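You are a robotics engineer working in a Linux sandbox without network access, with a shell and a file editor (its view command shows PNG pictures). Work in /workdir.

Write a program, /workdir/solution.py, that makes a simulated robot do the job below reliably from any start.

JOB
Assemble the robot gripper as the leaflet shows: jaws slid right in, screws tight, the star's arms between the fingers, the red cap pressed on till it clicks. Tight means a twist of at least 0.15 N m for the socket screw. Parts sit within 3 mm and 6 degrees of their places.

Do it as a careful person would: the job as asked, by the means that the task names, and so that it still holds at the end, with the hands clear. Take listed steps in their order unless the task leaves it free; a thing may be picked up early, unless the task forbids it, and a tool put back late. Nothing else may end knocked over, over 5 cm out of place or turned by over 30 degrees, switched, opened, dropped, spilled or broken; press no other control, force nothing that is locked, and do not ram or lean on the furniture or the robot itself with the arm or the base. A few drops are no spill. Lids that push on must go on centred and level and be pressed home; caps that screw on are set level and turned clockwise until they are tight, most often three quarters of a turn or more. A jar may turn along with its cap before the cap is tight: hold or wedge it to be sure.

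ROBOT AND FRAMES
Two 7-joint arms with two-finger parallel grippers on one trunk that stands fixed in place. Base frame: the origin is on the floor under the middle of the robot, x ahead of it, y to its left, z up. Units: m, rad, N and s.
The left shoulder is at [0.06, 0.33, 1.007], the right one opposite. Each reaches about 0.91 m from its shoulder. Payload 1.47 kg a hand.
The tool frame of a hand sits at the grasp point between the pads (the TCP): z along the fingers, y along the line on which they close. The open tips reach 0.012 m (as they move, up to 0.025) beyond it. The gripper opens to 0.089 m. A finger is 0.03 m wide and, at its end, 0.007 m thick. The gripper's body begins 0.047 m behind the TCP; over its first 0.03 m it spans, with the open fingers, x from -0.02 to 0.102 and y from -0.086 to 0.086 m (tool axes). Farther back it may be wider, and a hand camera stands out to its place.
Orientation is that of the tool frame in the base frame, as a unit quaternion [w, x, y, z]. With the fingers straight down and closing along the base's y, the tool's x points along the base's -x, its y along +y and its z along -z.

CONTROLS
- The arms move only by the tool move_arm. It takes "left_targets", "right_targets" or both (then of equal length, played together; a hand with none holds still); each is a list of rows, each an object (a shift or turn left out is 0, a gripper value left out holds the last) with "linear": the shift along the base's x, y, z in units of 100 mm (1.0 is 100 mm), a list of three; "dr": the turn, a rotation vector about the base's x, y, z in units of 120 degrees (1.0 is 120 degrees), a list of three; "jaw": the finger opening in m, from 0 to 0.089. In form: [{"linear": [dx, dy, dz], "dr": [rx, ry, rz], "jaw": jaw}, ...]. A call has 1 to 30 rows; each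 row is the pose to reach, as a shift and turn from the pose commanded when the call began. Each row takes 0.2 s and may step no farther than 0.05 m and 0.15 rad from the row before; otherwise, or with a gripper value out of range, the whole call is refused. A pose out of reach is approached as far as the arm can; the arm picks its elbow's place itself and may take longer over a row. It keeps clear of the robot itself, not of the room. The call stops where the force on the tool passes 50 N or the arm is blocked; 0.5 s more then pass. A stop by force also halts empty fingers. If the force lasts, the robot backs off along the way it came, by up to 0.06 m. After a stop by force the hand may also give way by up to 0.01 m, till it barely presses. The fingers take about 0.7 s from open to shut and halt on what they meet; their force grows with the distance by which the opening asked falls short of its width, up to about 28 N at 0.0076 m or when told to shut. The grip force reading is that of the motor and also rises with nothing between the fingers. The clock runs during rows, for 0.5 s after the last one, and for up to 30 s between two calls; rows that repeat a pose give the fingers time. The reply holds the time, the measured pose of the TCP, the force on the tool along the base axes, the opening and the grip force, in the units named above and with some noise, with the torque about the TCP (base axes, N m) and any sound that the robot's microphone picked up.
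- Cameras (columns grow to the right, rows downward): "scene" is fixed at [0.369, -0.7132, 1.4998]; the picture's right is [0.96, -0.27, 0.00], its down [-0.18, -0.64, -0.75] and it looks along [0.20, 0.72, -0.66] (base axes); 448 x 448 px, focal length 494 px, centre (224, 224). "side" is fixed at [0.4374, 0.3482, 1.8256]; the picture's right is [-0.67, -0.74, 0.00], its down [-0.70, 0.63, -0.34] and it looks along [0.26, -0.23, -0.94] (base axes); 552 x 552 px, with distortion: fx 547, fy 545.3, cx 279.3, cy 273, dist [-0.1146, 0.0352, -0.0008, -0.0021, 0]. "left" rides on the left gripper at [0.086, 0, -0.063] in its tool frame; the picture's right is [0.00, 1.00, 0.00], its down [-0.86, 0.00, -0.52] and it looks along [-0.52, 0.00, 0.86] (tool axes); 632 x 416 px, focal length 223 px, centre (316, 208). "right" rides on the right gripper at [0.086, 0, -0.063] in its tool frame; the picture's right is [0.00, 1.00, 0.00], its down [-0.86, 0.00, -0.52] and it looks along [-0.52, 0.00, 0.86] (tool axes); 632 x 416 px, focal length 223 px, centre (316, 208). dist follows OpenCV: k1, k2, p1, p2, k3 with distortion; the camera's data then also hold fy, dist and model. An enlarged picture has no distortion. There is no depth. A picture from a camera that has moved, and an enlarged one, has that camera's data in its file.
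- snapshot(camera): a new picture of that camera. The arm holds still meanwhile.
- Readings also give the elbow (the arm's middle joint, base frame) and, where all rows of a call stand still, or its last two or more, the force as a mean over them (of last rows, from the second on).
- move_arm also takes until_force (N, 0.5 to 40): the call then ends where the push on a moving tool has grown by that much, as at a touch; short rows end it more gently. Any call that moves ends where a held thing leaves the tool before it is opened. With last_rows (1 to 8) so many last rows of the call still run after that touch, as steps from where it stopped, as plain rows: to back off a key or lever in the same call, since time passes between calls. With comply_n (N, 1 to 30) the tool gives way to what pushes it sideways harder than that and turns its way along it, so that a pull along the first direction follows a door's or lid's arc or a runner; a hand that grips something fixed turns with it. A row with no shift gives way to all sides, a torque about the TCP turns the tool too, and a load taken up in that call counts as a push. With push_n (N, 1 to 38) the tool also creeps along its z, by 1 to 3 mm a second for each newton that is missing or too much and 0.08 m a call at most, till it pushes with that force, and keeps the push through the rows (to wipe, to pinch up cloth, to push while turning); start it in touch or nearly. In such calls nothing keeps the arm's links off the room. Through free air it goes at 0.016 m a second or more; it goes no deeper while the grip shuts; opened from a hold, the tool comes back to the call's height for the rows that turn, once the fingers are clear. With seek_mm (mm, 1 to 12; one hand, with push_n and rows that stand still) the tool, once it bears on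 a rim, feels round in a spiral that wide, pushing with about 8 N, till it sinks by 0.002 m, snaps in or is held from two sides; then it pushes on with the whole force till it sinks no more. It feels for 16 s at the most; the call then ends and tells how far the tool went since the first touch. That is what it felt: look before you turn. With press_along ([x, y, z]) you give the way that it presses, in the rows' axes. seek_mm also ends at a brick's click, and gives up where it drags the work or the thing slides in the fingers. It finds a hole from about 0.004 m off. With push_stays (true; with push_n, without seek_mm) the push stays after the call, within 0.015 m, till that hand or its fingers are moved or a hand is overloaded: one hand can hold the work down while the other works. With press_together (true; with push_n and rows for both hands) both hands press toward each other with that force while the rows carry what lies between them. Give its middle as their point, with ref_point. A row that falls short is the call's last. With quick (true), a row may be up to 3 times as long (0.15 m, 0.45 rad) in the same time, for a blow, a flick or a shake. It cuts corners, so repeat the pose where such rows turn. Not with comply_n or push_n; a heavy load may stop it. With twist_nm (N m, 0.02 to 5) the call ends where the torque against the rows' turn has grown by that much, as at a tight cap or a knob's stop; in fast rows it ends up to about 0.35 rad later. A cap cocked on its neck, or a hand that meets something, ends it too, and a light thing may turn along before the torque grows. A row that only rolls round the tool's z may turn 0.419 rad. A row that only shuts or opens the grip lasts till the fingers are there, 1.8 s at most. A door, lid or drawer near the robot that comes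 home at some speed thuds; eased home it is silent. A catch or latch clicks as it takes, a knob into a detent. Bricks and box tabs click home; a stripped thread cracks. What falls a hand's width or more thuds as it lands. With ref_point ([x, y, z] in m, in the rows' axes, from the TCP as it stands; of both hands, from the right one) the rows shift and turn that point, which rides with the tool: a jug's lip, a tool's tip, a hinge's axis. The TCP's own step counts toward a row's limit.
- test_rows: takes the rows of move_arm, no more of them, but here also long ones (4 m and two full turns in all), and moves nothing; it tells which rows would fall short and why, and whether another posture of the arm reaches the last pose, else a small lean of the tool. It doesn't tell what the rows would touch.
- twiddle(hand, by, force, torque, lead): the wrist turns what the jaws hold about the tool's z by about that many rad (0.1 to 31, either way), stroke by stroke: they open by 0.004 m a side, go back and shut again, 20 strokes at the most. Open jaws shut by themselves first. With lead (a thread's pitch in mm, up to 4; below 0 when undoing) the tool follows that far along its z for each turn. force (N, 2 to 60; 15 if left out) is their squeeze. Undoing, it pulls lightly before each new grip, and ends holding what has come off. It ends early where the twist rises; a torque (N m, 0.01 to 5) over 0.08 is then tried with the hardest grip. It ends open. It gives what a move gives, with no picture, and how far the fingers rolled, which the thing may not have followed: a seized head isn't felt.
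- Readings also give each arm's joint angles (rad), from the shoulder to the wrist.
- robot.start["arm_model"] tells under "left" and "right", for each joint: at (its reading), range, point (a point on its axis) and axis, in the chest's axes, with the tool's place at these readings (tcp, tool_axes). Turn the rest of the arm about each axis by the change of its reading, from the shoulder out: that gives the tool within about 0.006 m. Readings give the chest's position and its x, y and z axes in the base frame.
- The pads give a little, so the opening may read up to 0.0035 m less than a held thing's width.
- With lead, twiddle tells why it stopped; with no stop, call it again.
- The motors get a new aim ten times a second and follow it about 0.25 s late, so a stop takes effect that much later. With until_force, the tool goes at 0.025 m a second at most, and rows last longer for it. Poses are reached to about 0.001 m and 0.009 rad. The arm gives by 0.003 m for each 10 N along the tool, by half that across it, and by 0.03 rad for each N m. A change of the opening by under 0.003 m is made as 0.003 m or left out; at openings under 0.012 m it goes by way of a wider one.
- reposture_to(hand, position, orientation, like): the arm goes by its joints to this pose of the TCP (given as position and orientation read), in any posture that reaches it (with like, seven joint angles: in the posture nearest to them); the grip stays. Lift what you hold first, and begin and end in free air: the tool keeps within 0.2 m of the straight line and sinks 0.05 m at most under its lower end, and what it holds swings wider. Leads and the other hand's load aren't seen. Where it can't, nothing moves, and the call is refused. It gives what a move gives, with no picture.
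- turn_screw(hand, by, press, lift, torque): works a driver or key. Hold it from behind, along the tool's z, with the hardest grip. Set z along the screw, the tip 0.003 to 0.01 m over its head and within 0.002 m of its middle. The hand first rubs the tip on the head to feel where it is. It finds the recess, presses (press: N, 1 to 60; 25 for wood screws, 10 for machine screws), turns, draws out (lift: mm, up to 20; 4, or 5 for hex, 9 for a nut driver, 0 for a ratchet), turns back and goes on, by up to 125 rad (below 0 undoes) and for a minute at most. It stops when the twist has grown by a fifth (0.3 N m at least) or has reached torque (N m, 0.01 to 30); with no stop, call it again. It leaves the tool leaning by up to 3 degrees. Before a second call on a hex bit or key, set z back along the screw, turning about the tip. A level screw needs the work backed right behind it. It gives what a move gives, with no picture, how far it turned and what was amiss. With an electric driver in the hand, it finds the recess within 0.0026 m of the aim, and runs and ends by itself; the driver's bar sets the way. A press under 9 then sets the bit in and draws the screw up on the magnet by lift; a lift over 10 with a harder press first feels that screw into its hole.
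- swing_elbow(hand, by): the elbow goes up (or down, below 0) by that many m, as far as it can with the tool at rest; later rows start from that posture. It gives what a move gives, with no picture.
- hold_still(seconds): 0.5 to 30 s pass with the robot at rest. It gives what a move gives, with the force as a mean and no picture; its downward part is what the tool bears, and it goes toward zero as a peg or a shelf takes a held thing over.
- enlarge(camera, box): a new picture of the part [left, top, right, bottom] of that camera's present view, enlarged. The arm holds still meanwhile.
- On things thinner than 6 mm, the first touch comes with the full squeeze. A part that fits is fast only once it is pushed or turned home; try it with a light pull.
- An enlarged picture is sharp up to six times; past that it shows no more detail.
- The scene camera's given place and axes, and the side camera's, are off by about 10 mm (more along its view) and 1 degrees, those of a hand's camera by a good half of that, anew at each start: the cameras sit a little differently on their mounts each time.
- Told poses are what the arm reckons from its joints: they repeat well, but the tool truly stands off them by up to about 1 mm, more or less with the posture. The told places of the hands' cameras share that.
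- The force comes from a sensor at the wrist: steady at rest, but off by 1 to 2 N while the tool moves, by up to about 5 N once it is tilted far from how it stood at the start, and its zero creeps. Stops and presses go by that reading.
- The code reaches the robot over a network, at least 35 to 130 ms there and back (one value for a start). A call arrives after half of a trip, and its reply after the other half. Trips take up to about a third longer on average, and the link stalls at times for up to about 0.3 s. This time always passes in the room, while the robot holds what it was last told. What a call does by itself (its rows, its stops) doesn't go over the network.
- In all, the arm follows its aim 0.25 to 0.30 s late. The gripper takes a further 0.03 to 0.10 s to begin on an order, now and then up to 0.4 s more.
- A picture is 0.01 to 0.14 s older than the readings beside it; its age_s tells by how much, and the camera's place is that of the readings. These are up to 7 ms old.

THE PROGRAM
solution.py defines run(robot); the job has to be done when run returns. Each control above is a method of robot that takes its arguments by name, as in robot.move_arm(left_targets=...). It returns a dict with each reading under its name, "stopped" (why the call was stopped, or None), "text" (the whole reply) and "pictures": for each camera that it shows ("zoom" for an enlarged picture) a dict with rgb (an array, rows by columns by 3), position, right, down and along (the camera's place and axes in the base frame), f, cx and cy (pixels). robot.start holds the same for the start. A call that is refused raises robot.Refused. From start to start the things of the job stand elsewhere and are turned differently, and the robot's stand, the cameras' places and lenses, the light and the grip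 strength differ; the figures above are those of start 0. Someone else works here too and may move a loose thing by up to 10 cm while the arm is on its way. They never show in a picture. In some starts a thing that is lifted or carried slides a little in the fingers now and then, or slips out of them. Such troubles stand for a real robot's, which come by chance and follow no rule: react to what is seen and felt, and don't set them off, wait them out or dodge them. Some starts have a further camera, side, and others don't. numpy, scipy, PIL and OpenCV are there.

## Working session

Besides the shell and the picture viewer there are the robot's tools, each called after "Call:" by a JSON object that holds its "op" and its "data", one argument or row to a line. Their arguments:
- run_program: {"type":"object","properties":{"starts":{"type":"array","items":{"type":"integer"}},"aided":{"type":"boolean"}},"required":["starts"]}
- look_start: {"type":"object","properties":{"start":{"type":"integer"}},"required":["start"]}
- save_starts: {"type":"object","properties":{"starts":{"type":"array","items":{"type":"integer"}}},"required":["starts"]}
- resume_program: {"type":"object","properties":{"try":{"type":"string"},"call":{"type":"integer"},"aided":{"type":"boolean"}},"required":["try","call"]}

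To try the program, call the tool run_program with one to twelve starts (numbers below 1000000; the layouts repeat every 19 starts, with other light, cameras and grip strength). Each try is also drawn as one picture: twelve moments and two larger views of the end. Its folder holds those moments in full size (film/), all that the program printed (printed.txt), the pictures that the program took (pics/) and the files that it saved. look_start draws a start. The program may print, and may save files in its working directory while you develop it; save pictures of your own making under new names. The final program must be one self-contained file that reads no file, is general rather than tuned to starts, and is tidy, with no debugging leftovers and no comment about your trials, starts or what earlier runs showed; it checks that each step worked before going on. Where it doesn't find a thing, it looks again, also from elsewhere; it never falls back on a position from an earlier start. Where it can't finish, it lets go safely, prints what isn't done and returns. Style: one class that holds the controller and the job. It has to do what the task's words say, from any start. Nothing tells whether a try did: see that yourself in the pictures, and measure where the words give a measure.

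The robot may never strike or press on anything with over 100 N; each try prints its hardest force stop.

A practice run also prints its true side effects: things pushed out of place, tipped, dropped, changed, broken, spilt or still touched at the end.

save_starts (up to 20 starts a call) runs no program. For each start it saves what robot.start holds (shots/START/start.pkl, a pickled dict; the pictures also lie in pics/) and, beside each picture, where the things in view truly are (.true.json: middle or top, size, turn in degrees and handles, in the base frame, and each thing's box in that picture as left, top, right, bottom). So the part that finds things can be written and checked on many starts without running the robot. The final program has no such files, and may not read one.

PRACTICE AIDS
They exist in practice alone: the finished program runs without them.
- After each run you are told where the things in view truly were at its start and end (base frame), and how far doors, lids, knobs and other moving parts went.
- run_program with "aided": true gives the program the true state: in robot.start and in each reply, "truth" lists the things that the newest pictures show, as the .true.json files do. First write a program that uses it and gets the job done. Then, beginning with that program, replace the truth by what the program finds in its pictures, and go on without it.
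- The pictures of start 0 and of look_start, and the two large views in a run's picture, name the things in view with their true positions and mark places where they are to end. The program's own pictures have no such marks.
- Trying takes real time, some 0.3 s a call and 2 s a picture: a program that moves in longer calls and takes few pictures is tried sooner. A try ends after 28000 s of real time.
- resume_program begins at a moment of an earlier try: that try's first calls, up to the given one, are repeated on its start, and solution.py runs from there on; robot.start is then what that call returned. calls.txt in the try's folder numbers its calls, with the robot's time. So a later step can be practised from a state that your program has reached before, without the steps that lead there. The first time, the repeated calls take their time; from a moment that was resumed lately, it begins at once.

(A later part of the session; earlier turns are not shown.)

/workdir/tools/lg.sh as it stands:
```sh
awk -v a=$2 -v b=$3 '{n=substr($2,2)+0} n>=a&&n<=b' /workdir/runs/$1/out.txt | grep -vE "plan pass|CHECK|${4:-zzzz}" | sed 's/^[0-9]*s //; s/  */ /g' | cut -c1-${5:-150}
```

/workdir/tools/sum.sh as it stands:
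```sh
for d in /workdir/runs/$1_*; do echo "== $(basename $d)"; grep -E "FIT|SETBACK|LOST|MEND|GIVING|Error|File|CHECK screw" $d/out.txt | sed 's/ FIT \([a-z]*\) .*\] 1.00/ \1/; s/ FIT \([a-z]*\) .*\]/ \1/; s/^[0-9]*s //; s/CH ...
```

Call:
{"op": "run_program", "data": {
  "starts": [2,4,5,7,8,9,13,15]
}}

```text
start 2: the program ran to its end; ended at 1993 s after 840 calls; force stops 0; side effects: none; picture: runs/029_start2/film.png
truly, at the start (base frame, m): bronze guide sleeve middle [0.761, -0.008, 0.752], turned -80.0 degrees; piston middle [0.725, -0.15, 0.796], turned -150.0 degrees; blue chip cover middle [0.623, -0.223, 0.748], turned 100.0 degrees; black base jaw middle [0.472, -0.011, 0.755], turned 3.0 degrees; dowel pin middle [0.417, -0.347, 0.751], turned 140.0 degrees; aluminium finger middle [0.695, 0.08, 0.771], turned -23.0 degrees; black base jaw middle [0.453, 0.062, 0.755], turned 157.0 degrees; dowel pin middle [0.405, -0.158, 0.751], turned -172.0 degrees; aluminium finger middle [0.598, 0.085, 0.771], turned 129.0 degrees; black base jaw middle [0.434, 0.161, 0.755], turned -128.0 degrees; dowel pin middle [0.591, -0.54, 0.751], turned 119.0 degrees; aluminium finger middle [0.69, 0.191, 0.771], turned -89.0 degrees; brass pusher star middle [0.609, -0.451, 0.747], turned -98.0 degrees; socket screw middle [0.533, -0.303, 0.756], turned 48.0 degrees; socket screw middle [0.515, -0.345, 0.758], turned -90.0 degrees; socket screw middle [0.515, -0.385, 0.758], turned -90.0 degrees
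truly, at the end (base frame, m): bronze guide sleeve middle [0.61, -0.1, 0.792], turned 152.0 degrees; piston middle [0.611, -0.101, 0.835], turned -105.0 degrees; blue chip cover middle [0.611, -0.101, 0.832], turned 123.0 degrees; black base jaw middle [0.591, -0.068, 0.821], turned 120.0 degrees; aluminium finger middle [0.588, -0.139, 0.868], turned -122.0 degrees; black base jaw middle [0.649, -0.1, 0.821], turned -1.0 degrees; dowel pin middle [0.583, -0.146, 0.836], turned 87.0 degrees; aluminium finger middle [0.588, -0.063, 0.868], turned 120.0 degrees; black base jaw middle [0.59, -0.134, 0.821], turned -121.0 degrees; dowel pin middle [0.664, -0.101, 0.836], turned 171.0 degrees; aluminium finger middle [0.655, -0.101, 0.868], turned 1.0 degrees; brass pusher star middle [0.598, -0.101, 0.875], turned -89.0 degrees; socket screw middle [0.644, -0.1, 0.844], turned -57.0 degrees; socket screw middle [0.593, -0.13, 0.844], turned 45.0 degrees; socket screw middle [0.593, -0.072, 0.844], turned -55.0 degrees; red retaining cap middle [0.611, -0.101, 0.89], turned -138.0 degrees
Setback: the sleeve slipped out of the fingers
Setback: the cover is not where it was
The gripper is assembled.

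start 4: the program ran to its end; ended at 1979 s after 682 calls; force stops 0; side effects: none; picture: runs/029_start4/film.png
truly, at the start (base frame, m): bronze guide sleeve middle [0.757, 0.412, 0.752], turned -26.0 degrees; piston middle [0.831, 0.175, 0.796], turned -164.0 degrees; blue chip cover middle [0.565, 0.072, 0.748], turned 90.0 degrees; black base jaw middle [0.615, 0.221, 0.755], turned -30.0 degrees; dowel pin middle [0.736, -0.34, 0.751], turned -102.0 degrees; aluminium finger middle [0.73, 0.183, 0.771], turned 121.0 degrees; black base jaw middle [0.552, 0.295, 0.755], turned 107.0 degrees; dowel pin middle [0.739, -0.171, 0.751], turned -67.0 degrees; aluminium finger middle [0.773, 0.312, 0.771], turned -162.0 degrees; black base jaw middle [0.57, 0.415, 0.755], turned -126.0 degrees; dowel pin middle [0.492, 0.089, 0.751], turned 72.0 degrees; aluminium finger middle [0.718, 0.301, 0.771], turned -105.0 degrees; brass pusher star middle [0.714, -0.322, 0.747], turned -56.0 degrees; socket screw middle [0.615, -0.155, 0.758], turned -90.0 degrees; socket screw middle [0.615, -0.195, 0.758], turned -90.0 degrees; socket screw middle [0.615, -0.235, 0.758], turned -90.0 degrees
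truly, at the end (base frame, m): bronze guide sleeve middle [0.71, 0.05, 0.792], turned -149.0 degrees; piston middle [0.709, 0.05, 0.835], turned 141.0 degrees; blue chip cover middle [0.71, 0.05, 0.832], turned -99.0 degrees; black base jaw middle [0.748, 0.05, 0.821], turned 0.0 degrees; dowel pin middle [0.763, 0.05, 0.836], turned -19.0 degrees; aluminium finger middle [0.688, 0.012, 0.868], turned -120.0 degrees; black base jaw middle [0.691, 0.016, 0.821], turned -120.0 degrees; dowel pin middle [0.684, 0.004, 0.836], turned -74.0 degrees; aluminium finger middle [0.688, 0.088, 0.868], turned 121.0 degrees; black base jaw middle [0.69, 0.084, 0.821], turned 120.0 degrees; dowel pin middle [0.683, 0.096, 0.836], turned 83.0 degrees; aluminium finger middle [0.754, 0.05, 0.868], turned 0.0 degrees; brass pusher star middle [0.714, -0.322, 0.747], turned -56.0 degrees; socket screw middle [0.743, 0.05, 0.85], turned 0.0 degrees; socket screw middle [0.615, -0.195, 0.758], turned -90.0 degrees; socket screw middle [0.693, 0.079, 0.85], turned 76.0 degrees
Setback: the jaw slipped out of the fingers
Setback: the screw is not where it was
Setback: no screw is in sight and within reach
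Setback: no screw is in sight and within reach
Setback: no screw is in sight and within reach
Setback: there is no way to take hold of the jaw
Setback: there is no way to take hold of the jaw
Setback: there is no way to take hold of the jaw
Not done: put the dowel in place, put the finger in place, put the screw in place, tighten the screws, put the star in place, put the cap in place, check the assembly

start 5: the program ran to its end; ended at 256 s after 119 calls; force stops 0; side effects: none; picture: runs/029_start5/film.png
truly, at the start (base frame, m): bronze guide sleeve middle [0.589, 0.022, 0.752], turned -10.0 degrees; piston middle [0.562, 0.166, 0.796], turned 78.0 degrees; blue chip cover middle [0.555, -0.188, 0.748], turned 154.0 degrees; black base jaw middle [0.375, 0.152, 0.755], turned 133.0 degrees; dowel pin middle [0.42, -0.339, 0.751], turned 56.0 degrees; aluminium finger middle [0.467, 0.194, 0.771], turned 23.0 degrees; black base jaw middle [0.315, 0.273, 0.755], turned 41.0 degrees; dowel pin middle [0.536, -0.376, 0.751], turned -71.0 degrees; aluminium finger middle [0.514, 0.25, 0.771], turned 99.0 degrees; black base jaw middle [0.31, 0.344, 0.755], turned -139.0 degrees; dowel pin middle [0.368, -0.134, 0.751], turned -117.0 degrees; aluminium finger middle [0.483, 0.309, 0.771], turned -95.0 degrees; brass pusher star middle [0.417, -0.382, 0.747], turned -68.0 degrees; socket screw middle [0.365, -0.205, 0.758], turned -90.0 degrees; socket screw middle [0.365, -0.245, 0.758], turned -90.0 degrees; socket screw middle [0.365, -0.285, 0.758], turned -90.0 degrees
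truly, at the end (base frame, m): bronze guide sleeve middle [0.62, 0.04, 0.752], turned -7.0 degrees; piston middle [0.562, 0.166, 0.796], turned 78.0 degrees; blue chip cover middle [0.555, -0.188, 0.748], turned 154.0 degrees; black base jaw middle [0.375, 0.152, 0.755], turned 133.0 degrees; dowel pin middle [0.42, -0.339, 0.751], turned 56.0 degrees; aluminium finger middle [0.467, 0.194, 0.771], turned 23.0 degrees; black base jaw middle [0.315, 0.273, 0.755], turned 41.0 degrees; dowel pin middle [0.536, -0.376, 0.751], turned -71.0 degrees; aluminium finger middle [0.514, 0.25, 0.771], turned 99.0 degrees; black base jaw middle [0.31, 0.344, 0.755], turned -139.0 degrees; dowel pin middle [0.368, -0.134, 0.751], turned -117.0 degrees; aluminium finger middle [0.483, 0.309, 0.771], turned -95.0 degrees; brass pusher star middle [0.417, -0.382, 0.747], turned -68.0 degrees; socket screw middle [0.365, -0.205, 0.758], turned -90.0 degrees; socket screw middle [0.365, -0.245, 0.758], turned -90.0 degrees; socket screw middle [0.365, -0.285, 0.758], turned -90.0 degrees
Setback: the sleeve does not go in
Setback: the right arm falls short of its goal
Setback: the right arm falls short of its goal
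Setback: the right arm falls short of its goal
Setback: the right arm falls short of its goal
Setback: the right arm falls short of its goal
Not done: put the sleeve in place, put the piston in place, put the jaw in place, put the cover in place, put the dowel in place, put the finger in place, put the screw in place, tighten the screws, put the star in place, put the cap in place, check the assembly

start 7: the program ran to its end; ended at 1751 s after 700 calls; force stops 0; side effects: none; picture: runs/029_start7/film.png
truly, at the start (base frame, m): bronze guide sleeve middle [0.581, -0.009, 0.752], turned 73.0 degrees; piston middle [0.828, 0.218, 0.796], turned 16.0 degrees; blue chip cover middle [0.84, 0.05, 0.748], turned -2.0 degrees; black base jaw middle [0.596, 0.126, 0.755], turned -10.0 degrees; dowel pin middle [0.538, -0.309, 0.751], turned -124.0 degrees; aluminium finger middle [0.729, 0.123, 0.771], turned 11.0 degrees; black base jaw middle [0.59, 0.204, 0.755], turned 143.0 degrees; dowel pin middle [0.497, -0.101, 0.751], turned 97.0 degrees; aluminium finger middle [0.746, 0.232, 0.771], turned 100.0 degrees; black base jaw middle [0.626, 0.299, 0.755], turned -105.0 degrees; dowel pin middle [0.76, -0.296, 0.751], turned -64.0 degrees; aluminium finger middle [0.71, 0.339, 0.771], turned -120.0 degrees; brass pusher star middle [0.701, -0.406, 0.747], turned -92.0 degrees; socket screw middle [0.615, -0.255, 0.758], turned -90.0 degrees; socket screw middle [0.615, -0.295, 0.758], turned -90.0 degrees; socket screw middle [0.615, -0.335, 0.758], turned -90.0 degrees
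truly, at the end (base frame, m): bronze guide sleeve middle [0.71, -0.05, 0.792], turned -117.0 degrees; piston middle [0.71, -0.051, 0.835], turned -63.0 degrees; blue chip cover middle [0.71, -0.05, 0.832], turned -66.0 degrees; black base jaw middle [0.691, -0.084, 0.821], turned -120.0 degrees; dowel pin middle [0.684, -0.005, 0.836], turned 34.0 degrees; aluminium finger middle [0.755, -0.05, 0.868], turned 1.0 degrees; black base jaw middle [0.749, -0.05, 0.821], turned 0.0 degrees; dowel pin middle [0.684, -0.096, 0.836], turned 15.0 degrees; aluminium finger middle [0.689, -0.013, 0.868], turned 120.0 degrees; black base jaw middle [0.691, -0.017, 0.821], turned 120.0 degrees; dowel pin middle [0.764, -0.05, 0.836], turned -1.0 degrees; aluminium finger middle [0.689, -0.089, 0.868], turned -121.0 degrees; brass pusher star middle [0.701, -0.406, 0.747], turned -92.0 degrees; socket screw middle [0.744, -0.05, 0.85], turned 29.0 degrees; socket screw middle [0.693, -0.079, 0.85], turned 142.0 degrees; socket screw middle [0.615, -0.335, 0.758], turned -90.0 degrees
Setback: the sleeve is not where it was
Setback: the sleeve does not go in
Setback: no screw is in sight and within reach
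Setback: no screw is in sight and within reach
Setback: no screw is in sight and within reach
Setback: no screw is in sight and within reach
Setback: no screw is in sight and within reach
Setback: no screw is in sight and within reach
Not done: put the screw in place, tighten the screws, put the star in place, put the cap in place, check the assembly

start 8: the program ran to its end; ended at 2092 s after 868 calls; force stops 0; side effects: none; picture: runs/029_start8/film.png
truly, at the start (base frame, m): bronze guide sleeve middle [0.687, 0.053, 0.752], turned 21.0 degrees; piston middle [0.725, 0.188, 0.796], turned -73.0 degrees; blue chip cover middle [0.685, -0.076, 0.748], turned -169.0 degrees; black base jaw middle [0.506, 0.116, 0.755], turned -15.0 degrees; dowel pin middle [0.381, 0.083, 0.751], turned 159.0 degrees; aluminium finger middle [0.569, 0.179, 0.771], turned -32.0 degrees; black base jaw middle [0.466, 0.22, 0.755], turned 115.0 degrees; dowel pin middle [0.431, -0.146, 0.751], turned 88.0 degrees; aluminium finger middle [0.552, 0.245, 0.771], turned 91.0 degrees; black base jaw middle [0.445, 0.344, 0.755], turned -150.0 degrees; dowel pin middle [0.61, -0.363, 0.751], turned 59.0 degrees; aluminium finger middle [0.568, 0.38, 0.771], turned 43.0 degrees; brass pusher star middle [0.526, -0.392, 0.747], turned -77.0 degrees; socket screw middle [0.465, -0.205, 0.758], turned -90.0 degrees; socket screw middle [0.465, -0.245, 0.758], turned -90.0 degrees; socket screw middle [0.47, -0.307, 0.756], turned -120.0 degrees
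truly, at the end (base frame, m): bronze guide sleeve middle [0.56, -0.001, 0.792], turned 21.0 degrees; piston middle [0.561, -0.001, 0.835], turned -89.0 degrees; blue chip cover middle [0.56, -0.001, 0.832], turned -72.0 degrees; black base jaw middle [0.599, 0.0, 0.821], turned -1.0 degrees; dowel pin middle [0.533, -0.046, 0.836], turned 133.0 degrees; aluminium finger middle [0.604, 0.0, 0.868], turned -1.0 degrees; black base jaw middle [0.54, -0.034, 0.821], turned -120.0 degrees; dowel pin middle [0.534, 0.045, 0.836], turned 103.0 degrees; aluminium finger middle [0.539, 0.037, 0.868], turned 120.0 degrees; black base jaw middle [0.541, 0.033, 0.821], turned 120.0 degrees; aluminium finger middle [0.538, -0.039, 0.868], turned -119.0 degrees; brass pusher star middle [0.526, -0.393, 0.747], turned -77.0 degrees; socket screw middle [0.543, 0.028, 0.844], turned -46.0 degrees; socket screw middle [0.594, 0.0, 0.844], turned -133.0 degrees; red retaining cap middle [0.55, -0.127, 0.748], turned 78.0 degrees; tee handle hex key middle [0.59, -0.373, 0.753], turned 12.0 degrees
Setback: the key slipped out of the fingers
Setback: no key is in sight and within reach
Setback: no key is in sight and within reach
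Setback: no key is in sight and within reach
Setback: no key is in sight and within reach
Setback: no key is in sight and within reach
Not done: put the key in place, put the star in place, put the cap in place, check the assembly

start 9: the program ran to its end; ended at 1852 s after 742 calls; force stops 0; side effects: none; picture: runs/029_start9/film.png
truly, at the start (base frame, m): bronze guide sleeve middle [0.483, 0.502, 0.752], turned 24.0 degrees; piston middle [0.668, -0.106, 0.796], turned -142.0 degrees; blue chip cover middle [0.601, 0.172, 0.748], turned 142.0 degrees; black base jaw middle [0.39, 0.183, 0.755], turned -8.0 degrees; dowel pin middle [0.615, -0.246, 0.751], turned -16.0 degrees; aluminium finger middle [0.595, 0.26, 0.771], turned 154.0 degrees; black base jaw middle [0.488, 0.206, 0.755], turned 107.0 degrees; dowel pin middle [0.502, -0.226, 0.751], turned -63.0 degrees; aluminium finger middle [0.641, 0.346, 0.771], turned 111.0 degrees; black base jaw middle [0.424, 0.401, 0.755], turned -93.0 degrees; dowel pin middle [0.369, -0.142, 0.751], turned 7.0 degrees; aluminium finger middle [0.601, 0.417, 0.771], turned -142.0 degrees; brass pusher star middle [0.571, -0.349, 0.747], turned -116.0 degrees; socket screw middle [0.465, -0.155, 0.758], turned -90.0 degrees; socket screw middle [0.484, -0.187, 0.756], turned -37.0 degrees; socket screw middle [0.465, -0.235, 0.758], turned -90.0 degrees
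truly, at the end (base frame, m): bronze guide sleeve middle [0.56, 0.05, 0.792], turned 5.0 degrees; piston middle [0.56, 0.049, 0.835], turned -131.0 degrees; blue chip cover middle [0.56, 0.049, 0.832], turned 55.0 degrees; black base jaw middle [0.541, 0.016, 0.821], turned -121.0 degrees; dowel pin middle [0.533, 0.004, 0.836], turned 11.0 degrees; aluminium finger middle [0.538, 0.087, 0.868], turned 120.0 degrees; black base jaw middle [0.54, 0.083, 0.821], turned 120.0 degrees; dowel pin middle [0.533, 0.095, 0.836], turned 27.0 degrees; aluminium finger middle [0.604, 0.049, 0.868], turned -1.0 degrees; black base jaw middle [0.598, 0.05, 0.821], turned 0.0 degrees; dowel pin middle [0.613, 0.049, 0.836], turned 37.0 degrees; aluminium finger middle [0.538, 0.012, 0.868], turned -122.0 degrees; brass pusher star middle [0.566, 0.061, 0.875], turned 150.0 degrees; socket screw middle [0.593, 0.05, 0.844], turned 53.0 degrees; socket screw middle [0.543, 0.079, 0.844], turned -11.0 degrees; socket screw middle [0.543, 0.02, 0.844], turned -77.0 degrees
The gripper is assembled.

start 13: the program ran to its end; ended at 2777 s after 1112 calls; force stops 0; side effects: none; picture: runs/029_start13/film.png
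truly, at the start (base frame, m): bronze guide sleeve middle [0.485, -0.026, 0.752], turned -166.0 degrees; piston middle [0.64, 0.213, 0.796], turned -175.0 degrees; blue chip cover middle [0.697, -0.29, 0.748], turned -131.0 degrees; black base jaw middle [0.561, -0.039, 0.755], turned -2.0 degrees; dowel pin middle [0.522, -0.462, 0.751], turned -138.0 degrees; aluminium finger middle [0.492, 0.039, 0.771], turned -16.0 degrees; black base jaw middle [0.398, 0.008, 0.755], turned 99.0 degrees; dowel pin middle [0.524, -0.38, 0.751], turned 117.0 degrees; aluminium finger middle [0.644, 0.116, 0.771], turned 153.0 degrees; black base jaw middle [0.457, 0.166, 0.755], turned -156.0 degrees; dowel pin middle [0.344, -0.442, 0.751], turned 99.0 degrees; aluminium finger middle [0.539, 0.178, 0.771], turned -33.0 degrees; brass pusher star middle [0.53, -0.522, 0.747], turned -77.0 degrees; socket screw middle [0.465, -0.355, 0.758], turned -90.0 degrees; socket screw middle [0.465, -0.395, 0.758], turned -90.0 degrees; socket screw middle [0.465, -0.435, 0.758], turned -90.0 degrees
truly, at the end (base frame, m): bronze guide sleeve middle [0.56, -0.15, 0.792], turned 169.0 degrees; piston middle [0.56, -0.151, 0.835], turned -146.0 degrees; blue chip cover middle [0.56, -0.15, 0.832], turned -80.0 degrees; black base jaw middle [0.541, -0.117, 0.821], turned 119.0 degrees; dowel pin middle [0.612, -0.15, 0.836], turned -78.0 degrees; aluminium finger middle [0.603, -0.15, 0.868], turned -1.0 degrees; black base jaw middle [0.598, -0.15, 0.821], turned 0.0 degrees; dowel pin middle [0.533, -0.196, 0.836], turned 44.0 degrees; aluminium finger middle [0.538, -0.112, 0.868], turned 119.0 degrees; black base jaw middle [0.54, -0.184, 0.821], turned -120.0 degrees; dowel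 pin middle [0.534, -0.104, 0.836], turned -175.0 degrees; aluminium finger middle [0.538, -0.188, 0.868], turned -120.0 degrees; brass pusher star middle [0.53, -0.522, 0.747], turned -77.0 degrees; socket screw middle [0.593, -0.15, 0.844], turned 0.0 degrees; socket screw middle [0.543, -0.121, 0.844], turned 140.0 degrees; socket screw middle [0.543, -0.18, 0.844], turned 60.0 degrees
Setback: the screw does not go in
Setback: the screw slipped out of the fingers
Setback: the key slipped out of the fingers
Setback: no key is in sight and within reach
Setback: no key is in sight and within reach
Setback: no key is in sight and within reach
Setback: no key is in sight and within reach
Setback: no key is in sight and within reach
Not done: put the key in place, put the star in place, put the cap in place, check the assembly

start 15: the program ran to its end; ended at 1865 s after 779 calls; force stops 0; side effects: none; picture: runs/029_start15/film.png
truly, at the start (base frame, m): bronze guide sleeve middle [0.777, -0.035, 0.752], turned -178.0 degrees; piston middle [0.736, 0.084, 0.796], turned -53.0 degrees; blue chip cover middle [0.69, -0.158, 0.748], turned -86.0 degrees; black base jaw middle [0.448, 0.056, 0.755], turned 34.0 degrees; dowel pin middle [0.619, 0.066, 0.763], turned 79.0 degrees; aluminium finger middle [0.683, 0.149, 0.771], turned 18.0 degrees; black base jaw middle [0.492, 0.15, 0.755], turned -163.0 degrees; dowel pin middle [0.641, -0.184, 0.751], turned 132.0 degrees; aluminium finger middle [0.701, 0.209, 0.771], turned 127.0 degrees; black base jaw middle [0.458, 0.269, 0.755], turned -108.0 degrees; dowel pin middle [0.599, -0.439, 0.751], turned 7.0 degrees; aluminium finger middle [0.531, 0.377, 0.771], turned -127.0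 degrees; brass pusher star middle [0.592, -0.343, 0.747], turned -95.0 degrees; socket screw middle [0.515, -0.205, 0.758], turned -90.0 degrees; socket screw middle [0.515, -0.245, 0.758], turned -90.0 degrees; socket screw middle [0.515, -0.285, 0.758], turned -90.0 degrees
truly, at the end (base frame, m): bronze guide sleeve middle [0.61, -0.001, 0.792], turned -40.0 degrees; piston middle [0.61, -0.001, 0.835], turned -91.0 degrees; blue chip cover middle [0.61, -0.001, 0.832], turned 13.0 degrees; black base jaw middle [0.59, -0.034, 0.821], turned -120.0 degrees; dowel pin middle [0.664, 0.0, 0.836], turned 68.0 degrees; aluminium finger middle [0.587, -0.039, 0.868], turned -120.0 degrees; black base jaw middle [0.591, 0.032, 0.821], turned 120.0 degrees; dowel pin middle [0.583, -0.047, 0.836], turned 154.0 degrees; aluminium finger middle [0.588, 0.036, 0.868], turned 119.0 degrees; black base jaw middle [0.649, 0.0, 0.821], turned -1.0 degrees; dowel pin middle [0.584, 0.044, 0.836], turned 89.0 degrees; aluminium finger middle [0.655, -0.001, 0.868], turned -1.0 degrees; brass pusher star middle [0.598, -0.001, 0.875], turned -90.0 degrees; socket screw middle [0.644, 0.0, 0.844], turned 37.0 degrees; socket screw middle [0.593, 0.028, 0.844], turned -74.0 degrees; socket screw middle [0.592, -0.03, 0.844], turned 46.0 degrees
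The gripper is assembled.
```

```bash
cd /workdir; sh tools/sum.sh 029 1100
```

```text
== 029_start13
#68 sleeve;#104 piston;#124 jaw;#146 jaw;#165 jaw;#185 cover;#205 dowel;#223 dowel;#241 dowel;#260 finger;#278 finger;#297 finger;#316 screw;#335 screw;#383 SETBACK the screw does not go in ;#425 screw;#443 screw 0.13;#456 SETBACK the screw slipped out of the fingers ;#508 screw 0.13;#526 screw 0.13;#543 screw 0.12;#560 screw;#700 T;#803 T;#882 T;#947 T;#949 SETBACK the key slipped out of the fingers ;#982 SETBACK no key is in sight and within reach ;#1017 SETBACK no key is in sight and within reach ;#1048 SETBACK no key is in sight and within reach ;#1079 SETBACK no key is in sight and within reach ;#1111 SETBACK no key is in sight and within reach ;

== 029_start15
#65 sleeve;#83 sleeve;#102 piston;#120 jaw;#138 jaw;#156 jaw;#175 cover;#195 dowel;#213 dowel;#232 dowel;#251 finger;#269 finger;#288 finger;#307 screw;#331 screw;#351 screw;#499 T;#602 T;#716 T;#731 star;#750 cap;

== 029_start2
#60 sleeve;#72 SETBACK the sleeve slipped out of the fingers ;#102 sleeve;#119 sleeve;#137 piston;#155 jaw;#174 jaw;#193 jaw;#212 cover;#219 SETBACK the cover is not where it was ;#250 cover;#270 dowel;#289 dowel;#307 dowel;#325 finger;#344 finger;#362 finger;#382 screw;#400 screw;#419 screw;#551 T;#670 T;#778 T;#793 star;#812 cap;

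== 029_start4
#53 sleeve;#72 piston;#90 jaw;#108 jaw;#120 SETBACK the jaw slipped out of the fingers ;#151 jaw;#171 jaw -1.00;#188 jaw -0.21;#204 jaw;#223 cover;#243 dowel;#261 dowel;#280 dowel;#299 finger;#318 finger;#336 finger;#352 finger;#373 screw;#382 SETBACK the screw is not where it was ;#413 screw;#430 screw;#449 screw;#466 screw;#485 SETBACK no screw is in sight and within reach ;#517 SETBACK no screw is in sight and within reach ;#548 SETBACK no screw is in sight and within reach ;#554   LOST finger;#554   LOST dowel;#554   LOST screw;#591 SETBACK there is no way to take hold of the jaw ;#597   LOST screw;#630 SETBACK there is no way to take hold of the jaw ;#636   LOST screw;#681 SETBACK there is no way to take hold of the jaw ;

== 029_start5
#55 sleeve;#103 SETBACK the sleeve does not go in ;#105 SETBACK the right arm falls short of its goal ;#107 SETBACK the right arm falls short of its goal ;#109 SETBACK the right arm falls short of its goal ;#111 SETBACK the right arm falls short of its goal ;#113 SETBACK the right arm falls short of its goal ;

== 029_start7
#66 sleeve;#73 SETBACK the sleeve is not where it was ;#111 sleeve;#158 SETBACK the sleeve does not go in ;#205 sleeve;#224 piston;#243 jaw;#261 jaw;#286 jaw;#303 jaw;#322 cover;#343 dowel;#362 dowel;#381 dowel;#400 finger;#419 finger;#438 finger;#458 screw;#483 screw;#499 screw;#518 SETBACK no screw is in sight and within reach ;#554 SETBACK no screw is in sight and within reach ;#590 SETBACK no screw is in sight and within reach ;#626 SETBACK no screw is in sight and within reach ;#662 SETBACK no screw is in sight and within reach ;#699 SETBACK no screw is in sight and within reach ;

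== 029_start8
#60 sleeve;#109 piston;#127 jaw;#145 jaw;#165 jaw;#184 cover;#207 dowel;#226 dowel;#244 dowel;#263 finger;#281 finger;#300 finger;#318 screw;#336 screw;#360 screw;#493 T;#594 T;#695 T;#697 SETBACK the key slipped out of the fingers ;#729 SETBACK no key is in sight and within reach ;#762 SETBACK no key is in sight and within reach ;#794 SETBACK no key is in sight and within reach ;#826 SETBACK no key is in sight and within reach ;#867 SETBACK no key is in sight and within reach ;

== 029_start9
#61 sleeve;#81 piston;#100 jaw;#119 jaw;#137 jaw;#156 cover;#175 dowel;#194 dowel;#214 dowel;#233 finger;#252 finger;#271 finger;#289 screw;#313 screw;#334 screw;#473 T;#576 T;#678 T;#694 star;#713 cap;
```

```bash
cd /workdir && sh tools/lg.sh 029_start5 54 120 "found" 170 | head -60; grep -E "^## (10[3-6]|6[5-9]|70) " runs/029_start5/replies.txt | sed 's/left_[a-z_ ]*: [^|]*|//g' | cut -c1-560
```

```text
#55 FIT sleeve [0.589 0.022 0.740] 1.00
#60 inspect sleeve [-0.66 0.56 -0.34] 0.68 2.92
#60 sunk -0.83 0.0000
#60 plan right 3.60 0.0050 2.58 0.0000 False
#63 before [-1.1 0.2 0.2 -0.0 -0.0 -0.0] 0.76
#65 closed 0.0472 0.0472 [0.10 -0.10 0.00] [-0.39 -0.29 0.09 0.03 -0.11 0.12]
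#66 way [85.3 89.3 89.3 89.3]
#68 grip [-0.37 -0.07 0.13 -0.04 -0.10 0.00] 0.77 0.77 0.0472
#69 bearings [-0.17 -0.00 0.35] 0.71 [-0.74 -0.38 -0.53]
#71 insert True [0.1 0.1 15.3 -0.0 0.1 -0.1] [-0.20 -0.10 -0.20] 
#72 grip [2.8 -0.1 -0.4 0.6 11.3 -0.1] 0.42 0.73 0.0472
#74 grip [0.13 0.06 0.18 0.14 -0.01 -0.04] 0.74 0.74 0.0472
#75 bearings [0.06 0.28 0.15] 0.69 [-0.90 -0.39 -0.19]
#77 insert True [0.3 0.4 16.3 0.2 -0.1 0.2] [0.20 0.00 0.20] 
#78 grip [0.8 -0.3 -0.1 0.5 6.0 -0.1] 0.49 0.72 0.0472
#80 grip [0.17 -0.10 -0.13 0.08 0.03 -0.02] 0.77 0.77 0.0472
#81 bearings [0.28 0.05 -0.43] 0.68 [-0.85 -0.11 -0.04]
#83 insert True [0.6 0.7 16.0 -0.0 0.2 0.3] [-0.10 -0.10 0.20] 
#84 grip [3.6 0.3 -2.4 0.5 10.9 -0.3] 0.25 0.76 0.0472
#86 grip [0.18 -0.45 0.05 0.17 -0.01 -0.04] 0.75 0.75 0.0472
#87 bearings [0.01 0.13 -0.23] 0.70 [-0.57 -0.06 -0.47]
#89 insert True [-0.5 -0.4 6.5 0.2 -0.1 -0.0] [-0.2 -0.1 1.2] 
#90 grip [0.15 -0.15 -0.09 -0.05 -0.01 0.05] 0.77 0.77 0.0472
#92 grip [0.12 0.41 0.11 -0.04 -0.14 -0.04] 0.72 0.72 0.0472
#93 bearings [-0.08 -0.02 -0.17] 0.66 [-0.56 0.07 -0.70]
#95 insert True [0.6 -0.7 16.3 0.1 -0.0 -0.1] [-0.10 0.10 -0.10] 
#96 grip [1.2 -0.1 -0.8 0.1 7.2 -0.0] 0.56 0.76 0.0472
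#98 grip [-0.29 -0.08 -0.16 0.00 -0.01 0.01] 0.78 0.78 0.0472
#99 bearings [0.29 0.15 0.17] 0.65 [-0.64 0.05 -0.87]
#101 insert True [-0.5 1.0 14.1 -0.1 -0.1 0.0] [-0.10 -0.10 -0.10] 
#102 grip [-0.2 -0.6 -2.9 1.0 16.1 -0.8] 0.0571 0.67 0.0472
#103 SETBACK the sleeve does not go in 
#103 way [89.2 89.6 89.8 86.8]
#104 astray [0.7 -0.5 35.0 21.3 -32.0 -0.0] [0.0 -0.1 -1.4] [0.5 1.2 0.5 0.5 -0.5 1.7 0.2]
#105 SETBACK the right arm falls short of its goal 
#105 way [83.3 83.3 83.3]
#106 astray [-0.6 -0.1 32.3 21.3 -31.5 -0.0] [-0.5 -0.5 -1.7] [0.5 1.2 0.5 0.5 -0.5 1.7 0.2]
#107 SETBACK the right arm falls short of its goal 
#107 way [83.3 83.3 83.3]
#108 astray [0.2 0.0 33.5 21.1 -32.0 0.2] [-0.4 -0.3 -1.0] [0.5 1.2 0.5 0.5 -0.5 1.7 0.2]
#109 SETBACK the right arm falls short of its goal 
#109 way [83.3 83.3 83.3]
#110 astray [-0.4 -0.5 31.4 20.7 -31.5 -0.0] [-0.1 -0.6 -1.4] [0.5 1.3 0.4 0.5 -0.4 1.7 0.1]
#111 SETBACK the right arm falls short of its goal 
#111 way [83.3 83.3 83.3]
#112 astray [-0.2 -0.1 32.9 21.1 -31.9 0.0] [-0.4 0.0 -1.4] [0.5 1.2 0.4 0.5 -0.4 1.7 0.1]
#113 SETBACK the right arm falls short of its goal 
#113 way [83.3 83.3 83.3]
#114 astray [-0.6 -0.2 30.9 20.8 -31.5 0.0] [-0.1 -0.8 -1.9] [0.5 1.2 0.4 0.5 -0.4 1.7 0.1]
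## 65 move_arm {'right_targets': 1} clock: 175.7 |          right_position: [0.5883, 0.0214, 0.7813] | right_orientation: [0.0, 0.958, 0.287, -0.001] | right_ft_force: [0.1, -0.1, 0.0] | right_mean force: [0.02, -0.14, 0.08] | right_torque: [0.01, 0.02, -0.01] | right_gripper_width: 0.0472 | right_gripper_force: 22.8 | right_joint angles: [0.115, 0.901, 0.658, 1.438, -0.6, 1.012, 0.33] | right_elbow: [0.31, -0.269, 1.156] | right joints allow a turn about the tool's z of: [3.491, -3.491] | chest position: [0.0001, 0.0001, 1.0069] | chest axes: [[1.0, 0.0
## 66 move_arm {'right_targets': 4} clock: 177.1 |         right_position: [0.5884, 0.0219, 0.8032] | right_orientation: [0.0, 0.958, 0.287, -0.001] | right_ft_force: [-0.1, 0.1, -1.0] | right_torque: [-0.03, 0.0, -0.01] | right_gripper_width: 0.0472 | right_gripper_force: 22.3 | right_joint angles: [0.093, 0.878, 0.7, 1.428, -0.604, 1.058, 0.332] | right_elbow: [0.3069, -0.2729, 1.1628] | right joints allow a turn about the tool's z of: [3.491, -3.491] | chest position: [0.0001, 0.0001, 1.0069] | chest axes: [[1.0, 0.0, 0.0], [0.0, 1.0, 0.0], [0.0, 0.0,
## 67 move_arm {'right_targets': 19} clock: 181.8 |          right_position: [0.4591, 0.0003, 0.8782] | right_orientation: [-0.001, 0.925, 0.38, -0.002] | right_ft_force: [0.0, -0.2, -1.2] | right_mean force: [0.16, -0.14, -1.42] | right_torque: [0.02, 0.01, -0.02] | right_gripper_width: 0.0472 | right_gripper_force: 22.6 | right_joint angles: [-0.175, 0.424, 0.955, 1.962, -0.414, 0.97, 0.201] | right_elbow: [0.2129, -0.3142, 1.2621] | right joints allow a turn about the tool's z of: [2.967, -3.665] | chest position: [0.0001, 0.0001, 1.0069] | chest axes
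## 70 move_arm {'right_targets': 3} clock: 183.6 |          right_position: [0.4598, -0.0003, 0.8703] | right_orientation: [-0.001, 0.925, 0.38, -0.003] | right_ft_force: [0.1, -0.2, -1.0] | right_mean force: [0.14, -0.21, -1.17] | right_torque: [0.01, 0.02, 0.0] | right_gripper_width: 0.0472 | right_gripper_force: 22.7 | right_joint angles: [-0.166, 0.438, 0.941, 1.969, -0.429, 0.955, 0.208] | right_elbow: [0.2169, -0.313, 1.2591] | right joints allow a turn about the tool's z of: [2.967, -3.665] | chest position: [0.0001, 0.0001, 1.0069] | chest axes: 
## 103 move_arm {'right_targets': 4} clock: 220.2 |          right_position: [0.4683, 0.0091, 0.8676] | right_orientation: [0.132, 0.881, 0.359, -0.278] | right_ft_force: [0.0, -0.3, -1.5] | right_mean force: [0.02, -0.31, -1.42] | right_torque: [0.0, 0.02, -0.03] | right_gripper_width: 0.0472 | right_gripper_force: 22.8 | right_joint angles: [0.41, 0.998, 0.646, 0.962, -0.476, 1.95, 0.176] | right_elbow: [0.294, -0.194, 1.13] | right joints allow a turn about the tool's z of: [3.142, -3.491] | chest position: [0.0001, 0.0001, 1.0069] | chest axes: [[1.0
## 104 move_arm {'right_targets': 24} clock: 224.5 |         right_position: [0.6072, 0.0333, 0.8341] | right_orientation: [0.051, 0.956, 0.268, -0.108] | right_ft_force: [0.0, -0.1, -1.4] | right_torque: [0.0, 0.0, -0.02] | right_gripper_width: 0.0472 | right_gripper_force: 22.3 | right_joint angles: [0.454, 1.223, 0.541, 0.532, -0.508, 1.695, 0.175] | right_elbow: [0.3101, -0.1781, 1.064] | right hand out of reach, approached as far as the arm can: row 17 (row 17: the arm is stretched; short by 0.004 m and 0.087 rad) | right joints allow a turn about t
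## 105 move_arm {'right_targets': 7} clock: 225.3 |         right_position: [0.6064, 0.0342, 0.8338] | right_orientation: [0.054, 0.955, 0.268, -0.111] | right_ft_force: [0.1, 0.0, -1.3] | right_torque: [0.01, 0.0, 0.0] | right_gripper_width: 0.0472 | right_gripper_force: 23.2 | right_joint angles: [0.508, 1.299, 0.525, 0.374, -0.515, 1.766, 0.145] | right_elbow: [0.305, -0.1639, 1.0421] | right hand out of reach, approached as far as the arm can: row 1 (row 1: the arm is stretched; short by 0.007 m and 0.122 rad) | right joints allow a turn about the to
## 106 move_arm {'right_targets': 17} clock: 228.1 |         right_position: [0.6059, 0.0337, 0.8314] | right_orientation: [0.05, 0.955, 0.269, -0.112] | right_ft_force: [-0.5, -0.5, -1.7] | right_torque: [0.06, -0.03, -0.03] | right_gripper_width: 0.0472 | right_gripper_force: 22.4 | right_joint angles: [0.473, 1.248, 0.522, 0.485, -0.492, 1.716, 0.159] | right_elbow: [0.3081, -0.174, 1.0569] | right hand out of reach, approached as far as the arm can: row 10 (row 10: the arm is stretched; short by 0.004 m and 0.087 rad) | right joints allow a turn abou
```

```bash
cd /workdir && sh tools/lg.sh 029_start8 680 730 "found [^k]" 170 | head -30; sh tools/lg.sh 029_start13 935 985 "found [^k]" 170 | head -30; grep -E "^## (69[5-7]) " runs/029_start8/replies.txt | sed 's/left_[a-z_ ]*: [^|]*|//g' | cut -c1-620;  grep -E "^## (94[7-9]) " runs/029_start13/replies.txt | sed 's/left_[a-z_ ]*: [^|]*|//g' | cut -c1-620
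```

```text
#685 tip [0.01 0.03 0.01 0.01 0.01 0.02] 0.85
#685 socket [0.1 0.0 -0.2 0.0 0.0 1.3] 0.80 0.61
#687 engage 0 [0.2 0.2 -3.7] [0.2 -0.7 1.4] True
#688 turned [0.5 0.7 -6.3 0.0] 64.67 True [-0.10 -0.50 -0.50] [0.14 -0.01 0.00] [-0.3 -0.2 -3.6]
#689 twist [0.08 0.02 0.01] [-0.40 -0.30 0.00] 
#690 twist [0.03 -0.06 0.03] [0.10 -0.30 -0.10] 
#691 twist [-0.07 -0.02 0.26] [0.10 0.10 0.10] 
#692 twist [-0.10 -0.01 0.37] [0.70 -0.80 0.30] 
#694 out [0.20 -0.40 -0.50]
#695 way [103.9 103.9 99.9 93.9 93.9 93.9 93.9]
#697 SETBACK the key slipped out of the fingers 
#699 bearings [0.21 0.50 -0.79] 0.72 [-0.57 -0.29 0.57]
#701 bearings [-0.01 -0.38 0.64] 0.77 [-0.36 0.22 -0.22]
#703 bearings [0.16 0.04 -0.07] 0.78 [-0.38 -0.16 0.41]
#703 locate jaw [0.24 0.06 0.00 0.00 0.00 -0.02] 0.30 
#703 locate jaw [0.8 0.2 0.0 0.0 0.0 -1.4] 0.40 
#703 locate jaw [0.68 0.62 0.00 0.00 0.00 0.37] 0.42 
#703 locate finger [0.31 0.45 0.02 0.00 0.00 -0.53] 0.62 
#703 locate finger [-0.04 -0.50 0.05 0.00 0.00 0.02] 0.59 
#703 locate finger [-0.94 0.19 0.08 0.00 0.00 0.05] 0.62 
#703 locate screw [-0.20 -0.22 0.14 0.00 0.00 0.00] 0.72 
#703 locate screw [-0.52 -0.10 0.42 0.00 0.00 0.00] 0.71 
#703 locate screw [0.16 -0.48 0.47 0.00 0.00 0.00] 0.69 
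#729 found key 0.79 0.79 [0.603 -0.434 0.748] 0.0620
#729 SETBACK no key is in sight and within reach 
#935 tip [-0.03 0.08 -0.23 -0.11 0.02 0.03] 0.79
#935 socket [-0.11 0.17 0.00 0.00 0.00 0.00] 0.60 0.0000
#937 engage 0 [0.55 -0.18 -0.66] [0.50 -0.90 0.40] True
#938 engage 0.0006 [0.8 -0.4 -1.1] [0.800 -1.000 0.800] True
#939 engage 0.0012 [0.4 -0.4 -4.5] [0.70 -0.70 0.40] True
#941 turned [0.5 0.4 -6.5 0.0] 169.16 True [1.5 -0.3 0.6] [0.23 0.02 0.02] [0.5 0.3 -3.9]
#942 twist [0.12 0.10 0.04] [0.40 -0.70 0.60] 
#943 twist [0.18 0.06 0.24] [0.6 -1.3 0.6] 
#944 twist [0.21 0.09 0.49] [0.6 -1.9 0.3] 
#946 out [0.40 -0.50 -0.10]
#947 way [102.8 102.8 100.8 96.3 92.8 92.8 92.8 92.8]
#949 SETBACK the key slipped out of the fingers 
#951 bearings [0.47 0.43 -0.33] 0.72 [-1.0 0.6 -0.5]
#953 bearings [-0.29 -0.55 0.07] 0.73 [-0.6 1.0 -0.8]
#955 bearings [0.58 -0.05 0.24] 0.74 [-0.87 0.46 -0.78]
#955 locate jaw [-0.00 0.08 0.00 0.00 0.00 -0.01] 0.44 
#955 locate jaw [0.00 0.08 0.00 0.00 0.00 -0.10] 0.48 
#955 locate jaw [-0.10 -0.24 0.00 0.00 0.00 -0.94] 0.43 
#955 locate finger [0.02 -0.09 0.05 0.00 0.00 0.09] 0.59 
#955 locate finger [-0.1 0.5 0.0 0.0 0.0 1.3] 0.56 
#955 locate finger [-0.03 -0.06 0.03 0.00 0.00 0.01] 0.63 
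#955 locate screw [-0.56 0.23 0.28 0.00 0.00 -0.00] 0.64 
#955 locate screw [-0.13 0.50 0.37 0.00 0.00 0.00] 0.65 
#955 locate screw [-0.22 0.11 0.82 0.00 0.00 0.00] 0.64 
#981 found key 0.76 0.76 [0.658 -0.275 0.745] 0.0620
#982 SETBACK no key is in sight and within reach 
#984 bearings [-0.06 0.34 -0.18] 0.74 [0.2 -1.1 0.5]
## 695 move_arm {'right_targets': 3} clock: 1608.2 |         right_position: [0.5432, -0.0301, 1.0137] | right_orientation: [-0.001, 0.76, 0.65, 0.0] | right_ft_force: [0.1, -0.6, -1.0] | right_torque: [0.1, 0.02, 0.01] | right_gripper_width: 0.0759 | right_gripper_force: 28.1 | right_joint angles: [0.459, 0.319, 0.115, 1.499, -0.035, 1.325, -0.838] | right_elbow: [0.184, -0.2621, 1.269] | right joints allow a turn about the tool's z of: [4.014, -2.269] | chest position: [0.0002, -0.0001, 1.007] | chest axes: [[1.0, 0.0, -0.0001], [0.0, 1.0, 0.0], [0.0001, 0.0, 1.0]]
## 696 move_arm {'right_targets': 29} clock: 1612.5 |         right_position: [0.6249, -0.1972, 0.9392] | right_orientation: [-0.002, 0.975, 0.223, 0.004] | right_ft_force: [0.1, -0.1, -0.5] | right_torque: [0.0, 0.0, 0.0] | right_gripper_width: 0.0425 | right_gripper_force: 2.8 | right_joint angles: [0.305, 0.387, -0.091, 1.618, 0.042, 1.131, -0.244] | right_elbow: [0.213, -0.2869, 1.2581] | right joints allow a turn about the tool's z of: [3.491, -2.967] | chest position: [0.0001, -0.0002, 1.007] | chest axes: [[1.0, 0.0, -0.0001], [0.0, 1.0, 0.0001], [0.0001, -0.0001, 1.0]] | stopped in row 19 (right hand): th
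## 697 move_arm {'right_targets': 1} clock: 1613.9 |          right_position: [0.625, -0.1974, 0.9392] | right_orientation: [-0.002, 0.975, 0.221, 0.004] | right_ft_force: [-0.1, -0.2, -0.2] | right_mean force: [0.01, -0.24, -0.12] | right_torque: [0.03, -0.02, 0.01] | right_gripper_width: 0.0473 | right_gripper_force: 0.1 | right_joint angles: [0.305, 0.387, -0.091, 1.618, 0.042, 1.129, -0.243] | right_elbow: [0.213, -0.2869, 1.2581] | right joints allow a turn about the tool's z of: [3.491, -2.967] | chest position: [0.0001, -0.0001, 1.007] | chest axes: [[1.0, 0.0, 0.0], [0.0, 1.0, 0.0], [0.0, 0.0, 1.0]] | hea
## 947 move_arm {'right_targets': 3} clock: 2275.9 |         right_position: [0.5429, -0.1223, 1.0046] | right_orientation: [0.001, 0.825, -0.565, 0.0] | right_ft_force: [0.5, -0.7, -0.3] | right_torque: [0.12, 0.08, 0.01] | right_gripper_width: 0.0755 | right_gripper_force: 27.8 | right_joint angles: [0.578, 0.171, -0.187, 1.728, 0.033, 1.248, 1.583] | right_elbow: [0.15, -0.2832, 1.287] | right joints allow a turn about the tool's z of: [1.396, -4.712] | chest position: [0.0001, 0.0, 1.007] | chest axes: [[1.0, 0.0, 0.0], [0.0, 1.0, 0.0], [0.0, 0.0, 1.0]]
## 948 move_arm {'right_targets': 30} clock: 2281.7 |         right_position: [0.6444, -0.3752, 0.9286] | right_orientation: [-0.001, 0.995, -0.1, 0.001] | right_ft_force: [1.1, -1.0, 0.4] | right_torque: [0.17, 0.16, 0.0] | right_gripper_width: 0.0 | right_gripper_force: 21.8 | right_joint angles: [0.106, 0.429, -0.223, 1.595, 0.105, 1.127, 0.058] | right_elbow: [0.229, -0.324, 1.2519] | right joints allow a turn about the tool's z of: [3.491, -3.316] | chest position: [0.0001, 0.0, 1.007] | chest axes: [[1.0, 0.0, 0.0], [0.0, 1.0, 0.0], [0.0, 0.0, 1.0]] | heard: thud | stopped in row 24 (right hand): the held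 t
## 949 move_arm {'right_targets': 1} clock: 2282.9 |          right_position: [0.6443, -0.375, 0.9288] | right_orientation: [0.0, 0.995, -0.101, 0.001] | right_ft_force: [0.4, -0.5, 0.5] | right_mean force: [0.5, -0.57, 0.47] | right_torque: [0.1, 0.08, 0.01] | right_gripper_width: 0.0041 | right_gripper_force: 0.0 | right_joint angles: [0.108, 0.428, -0.225, 1.597, 0.103, 1.126, 0.061] | right_elbow: [0.2281, -0.3239, 1.2521] | right joints allow a turn about the tool's z of: [3.491, -3.316] | chest position: [0.0001, 0.0, 1.007] | chest axes: [[1.0, 0.0, 0.0], [0.0, 1.0, 0.0], [0.0, 0.0, 1.0]] | heard: thud
```

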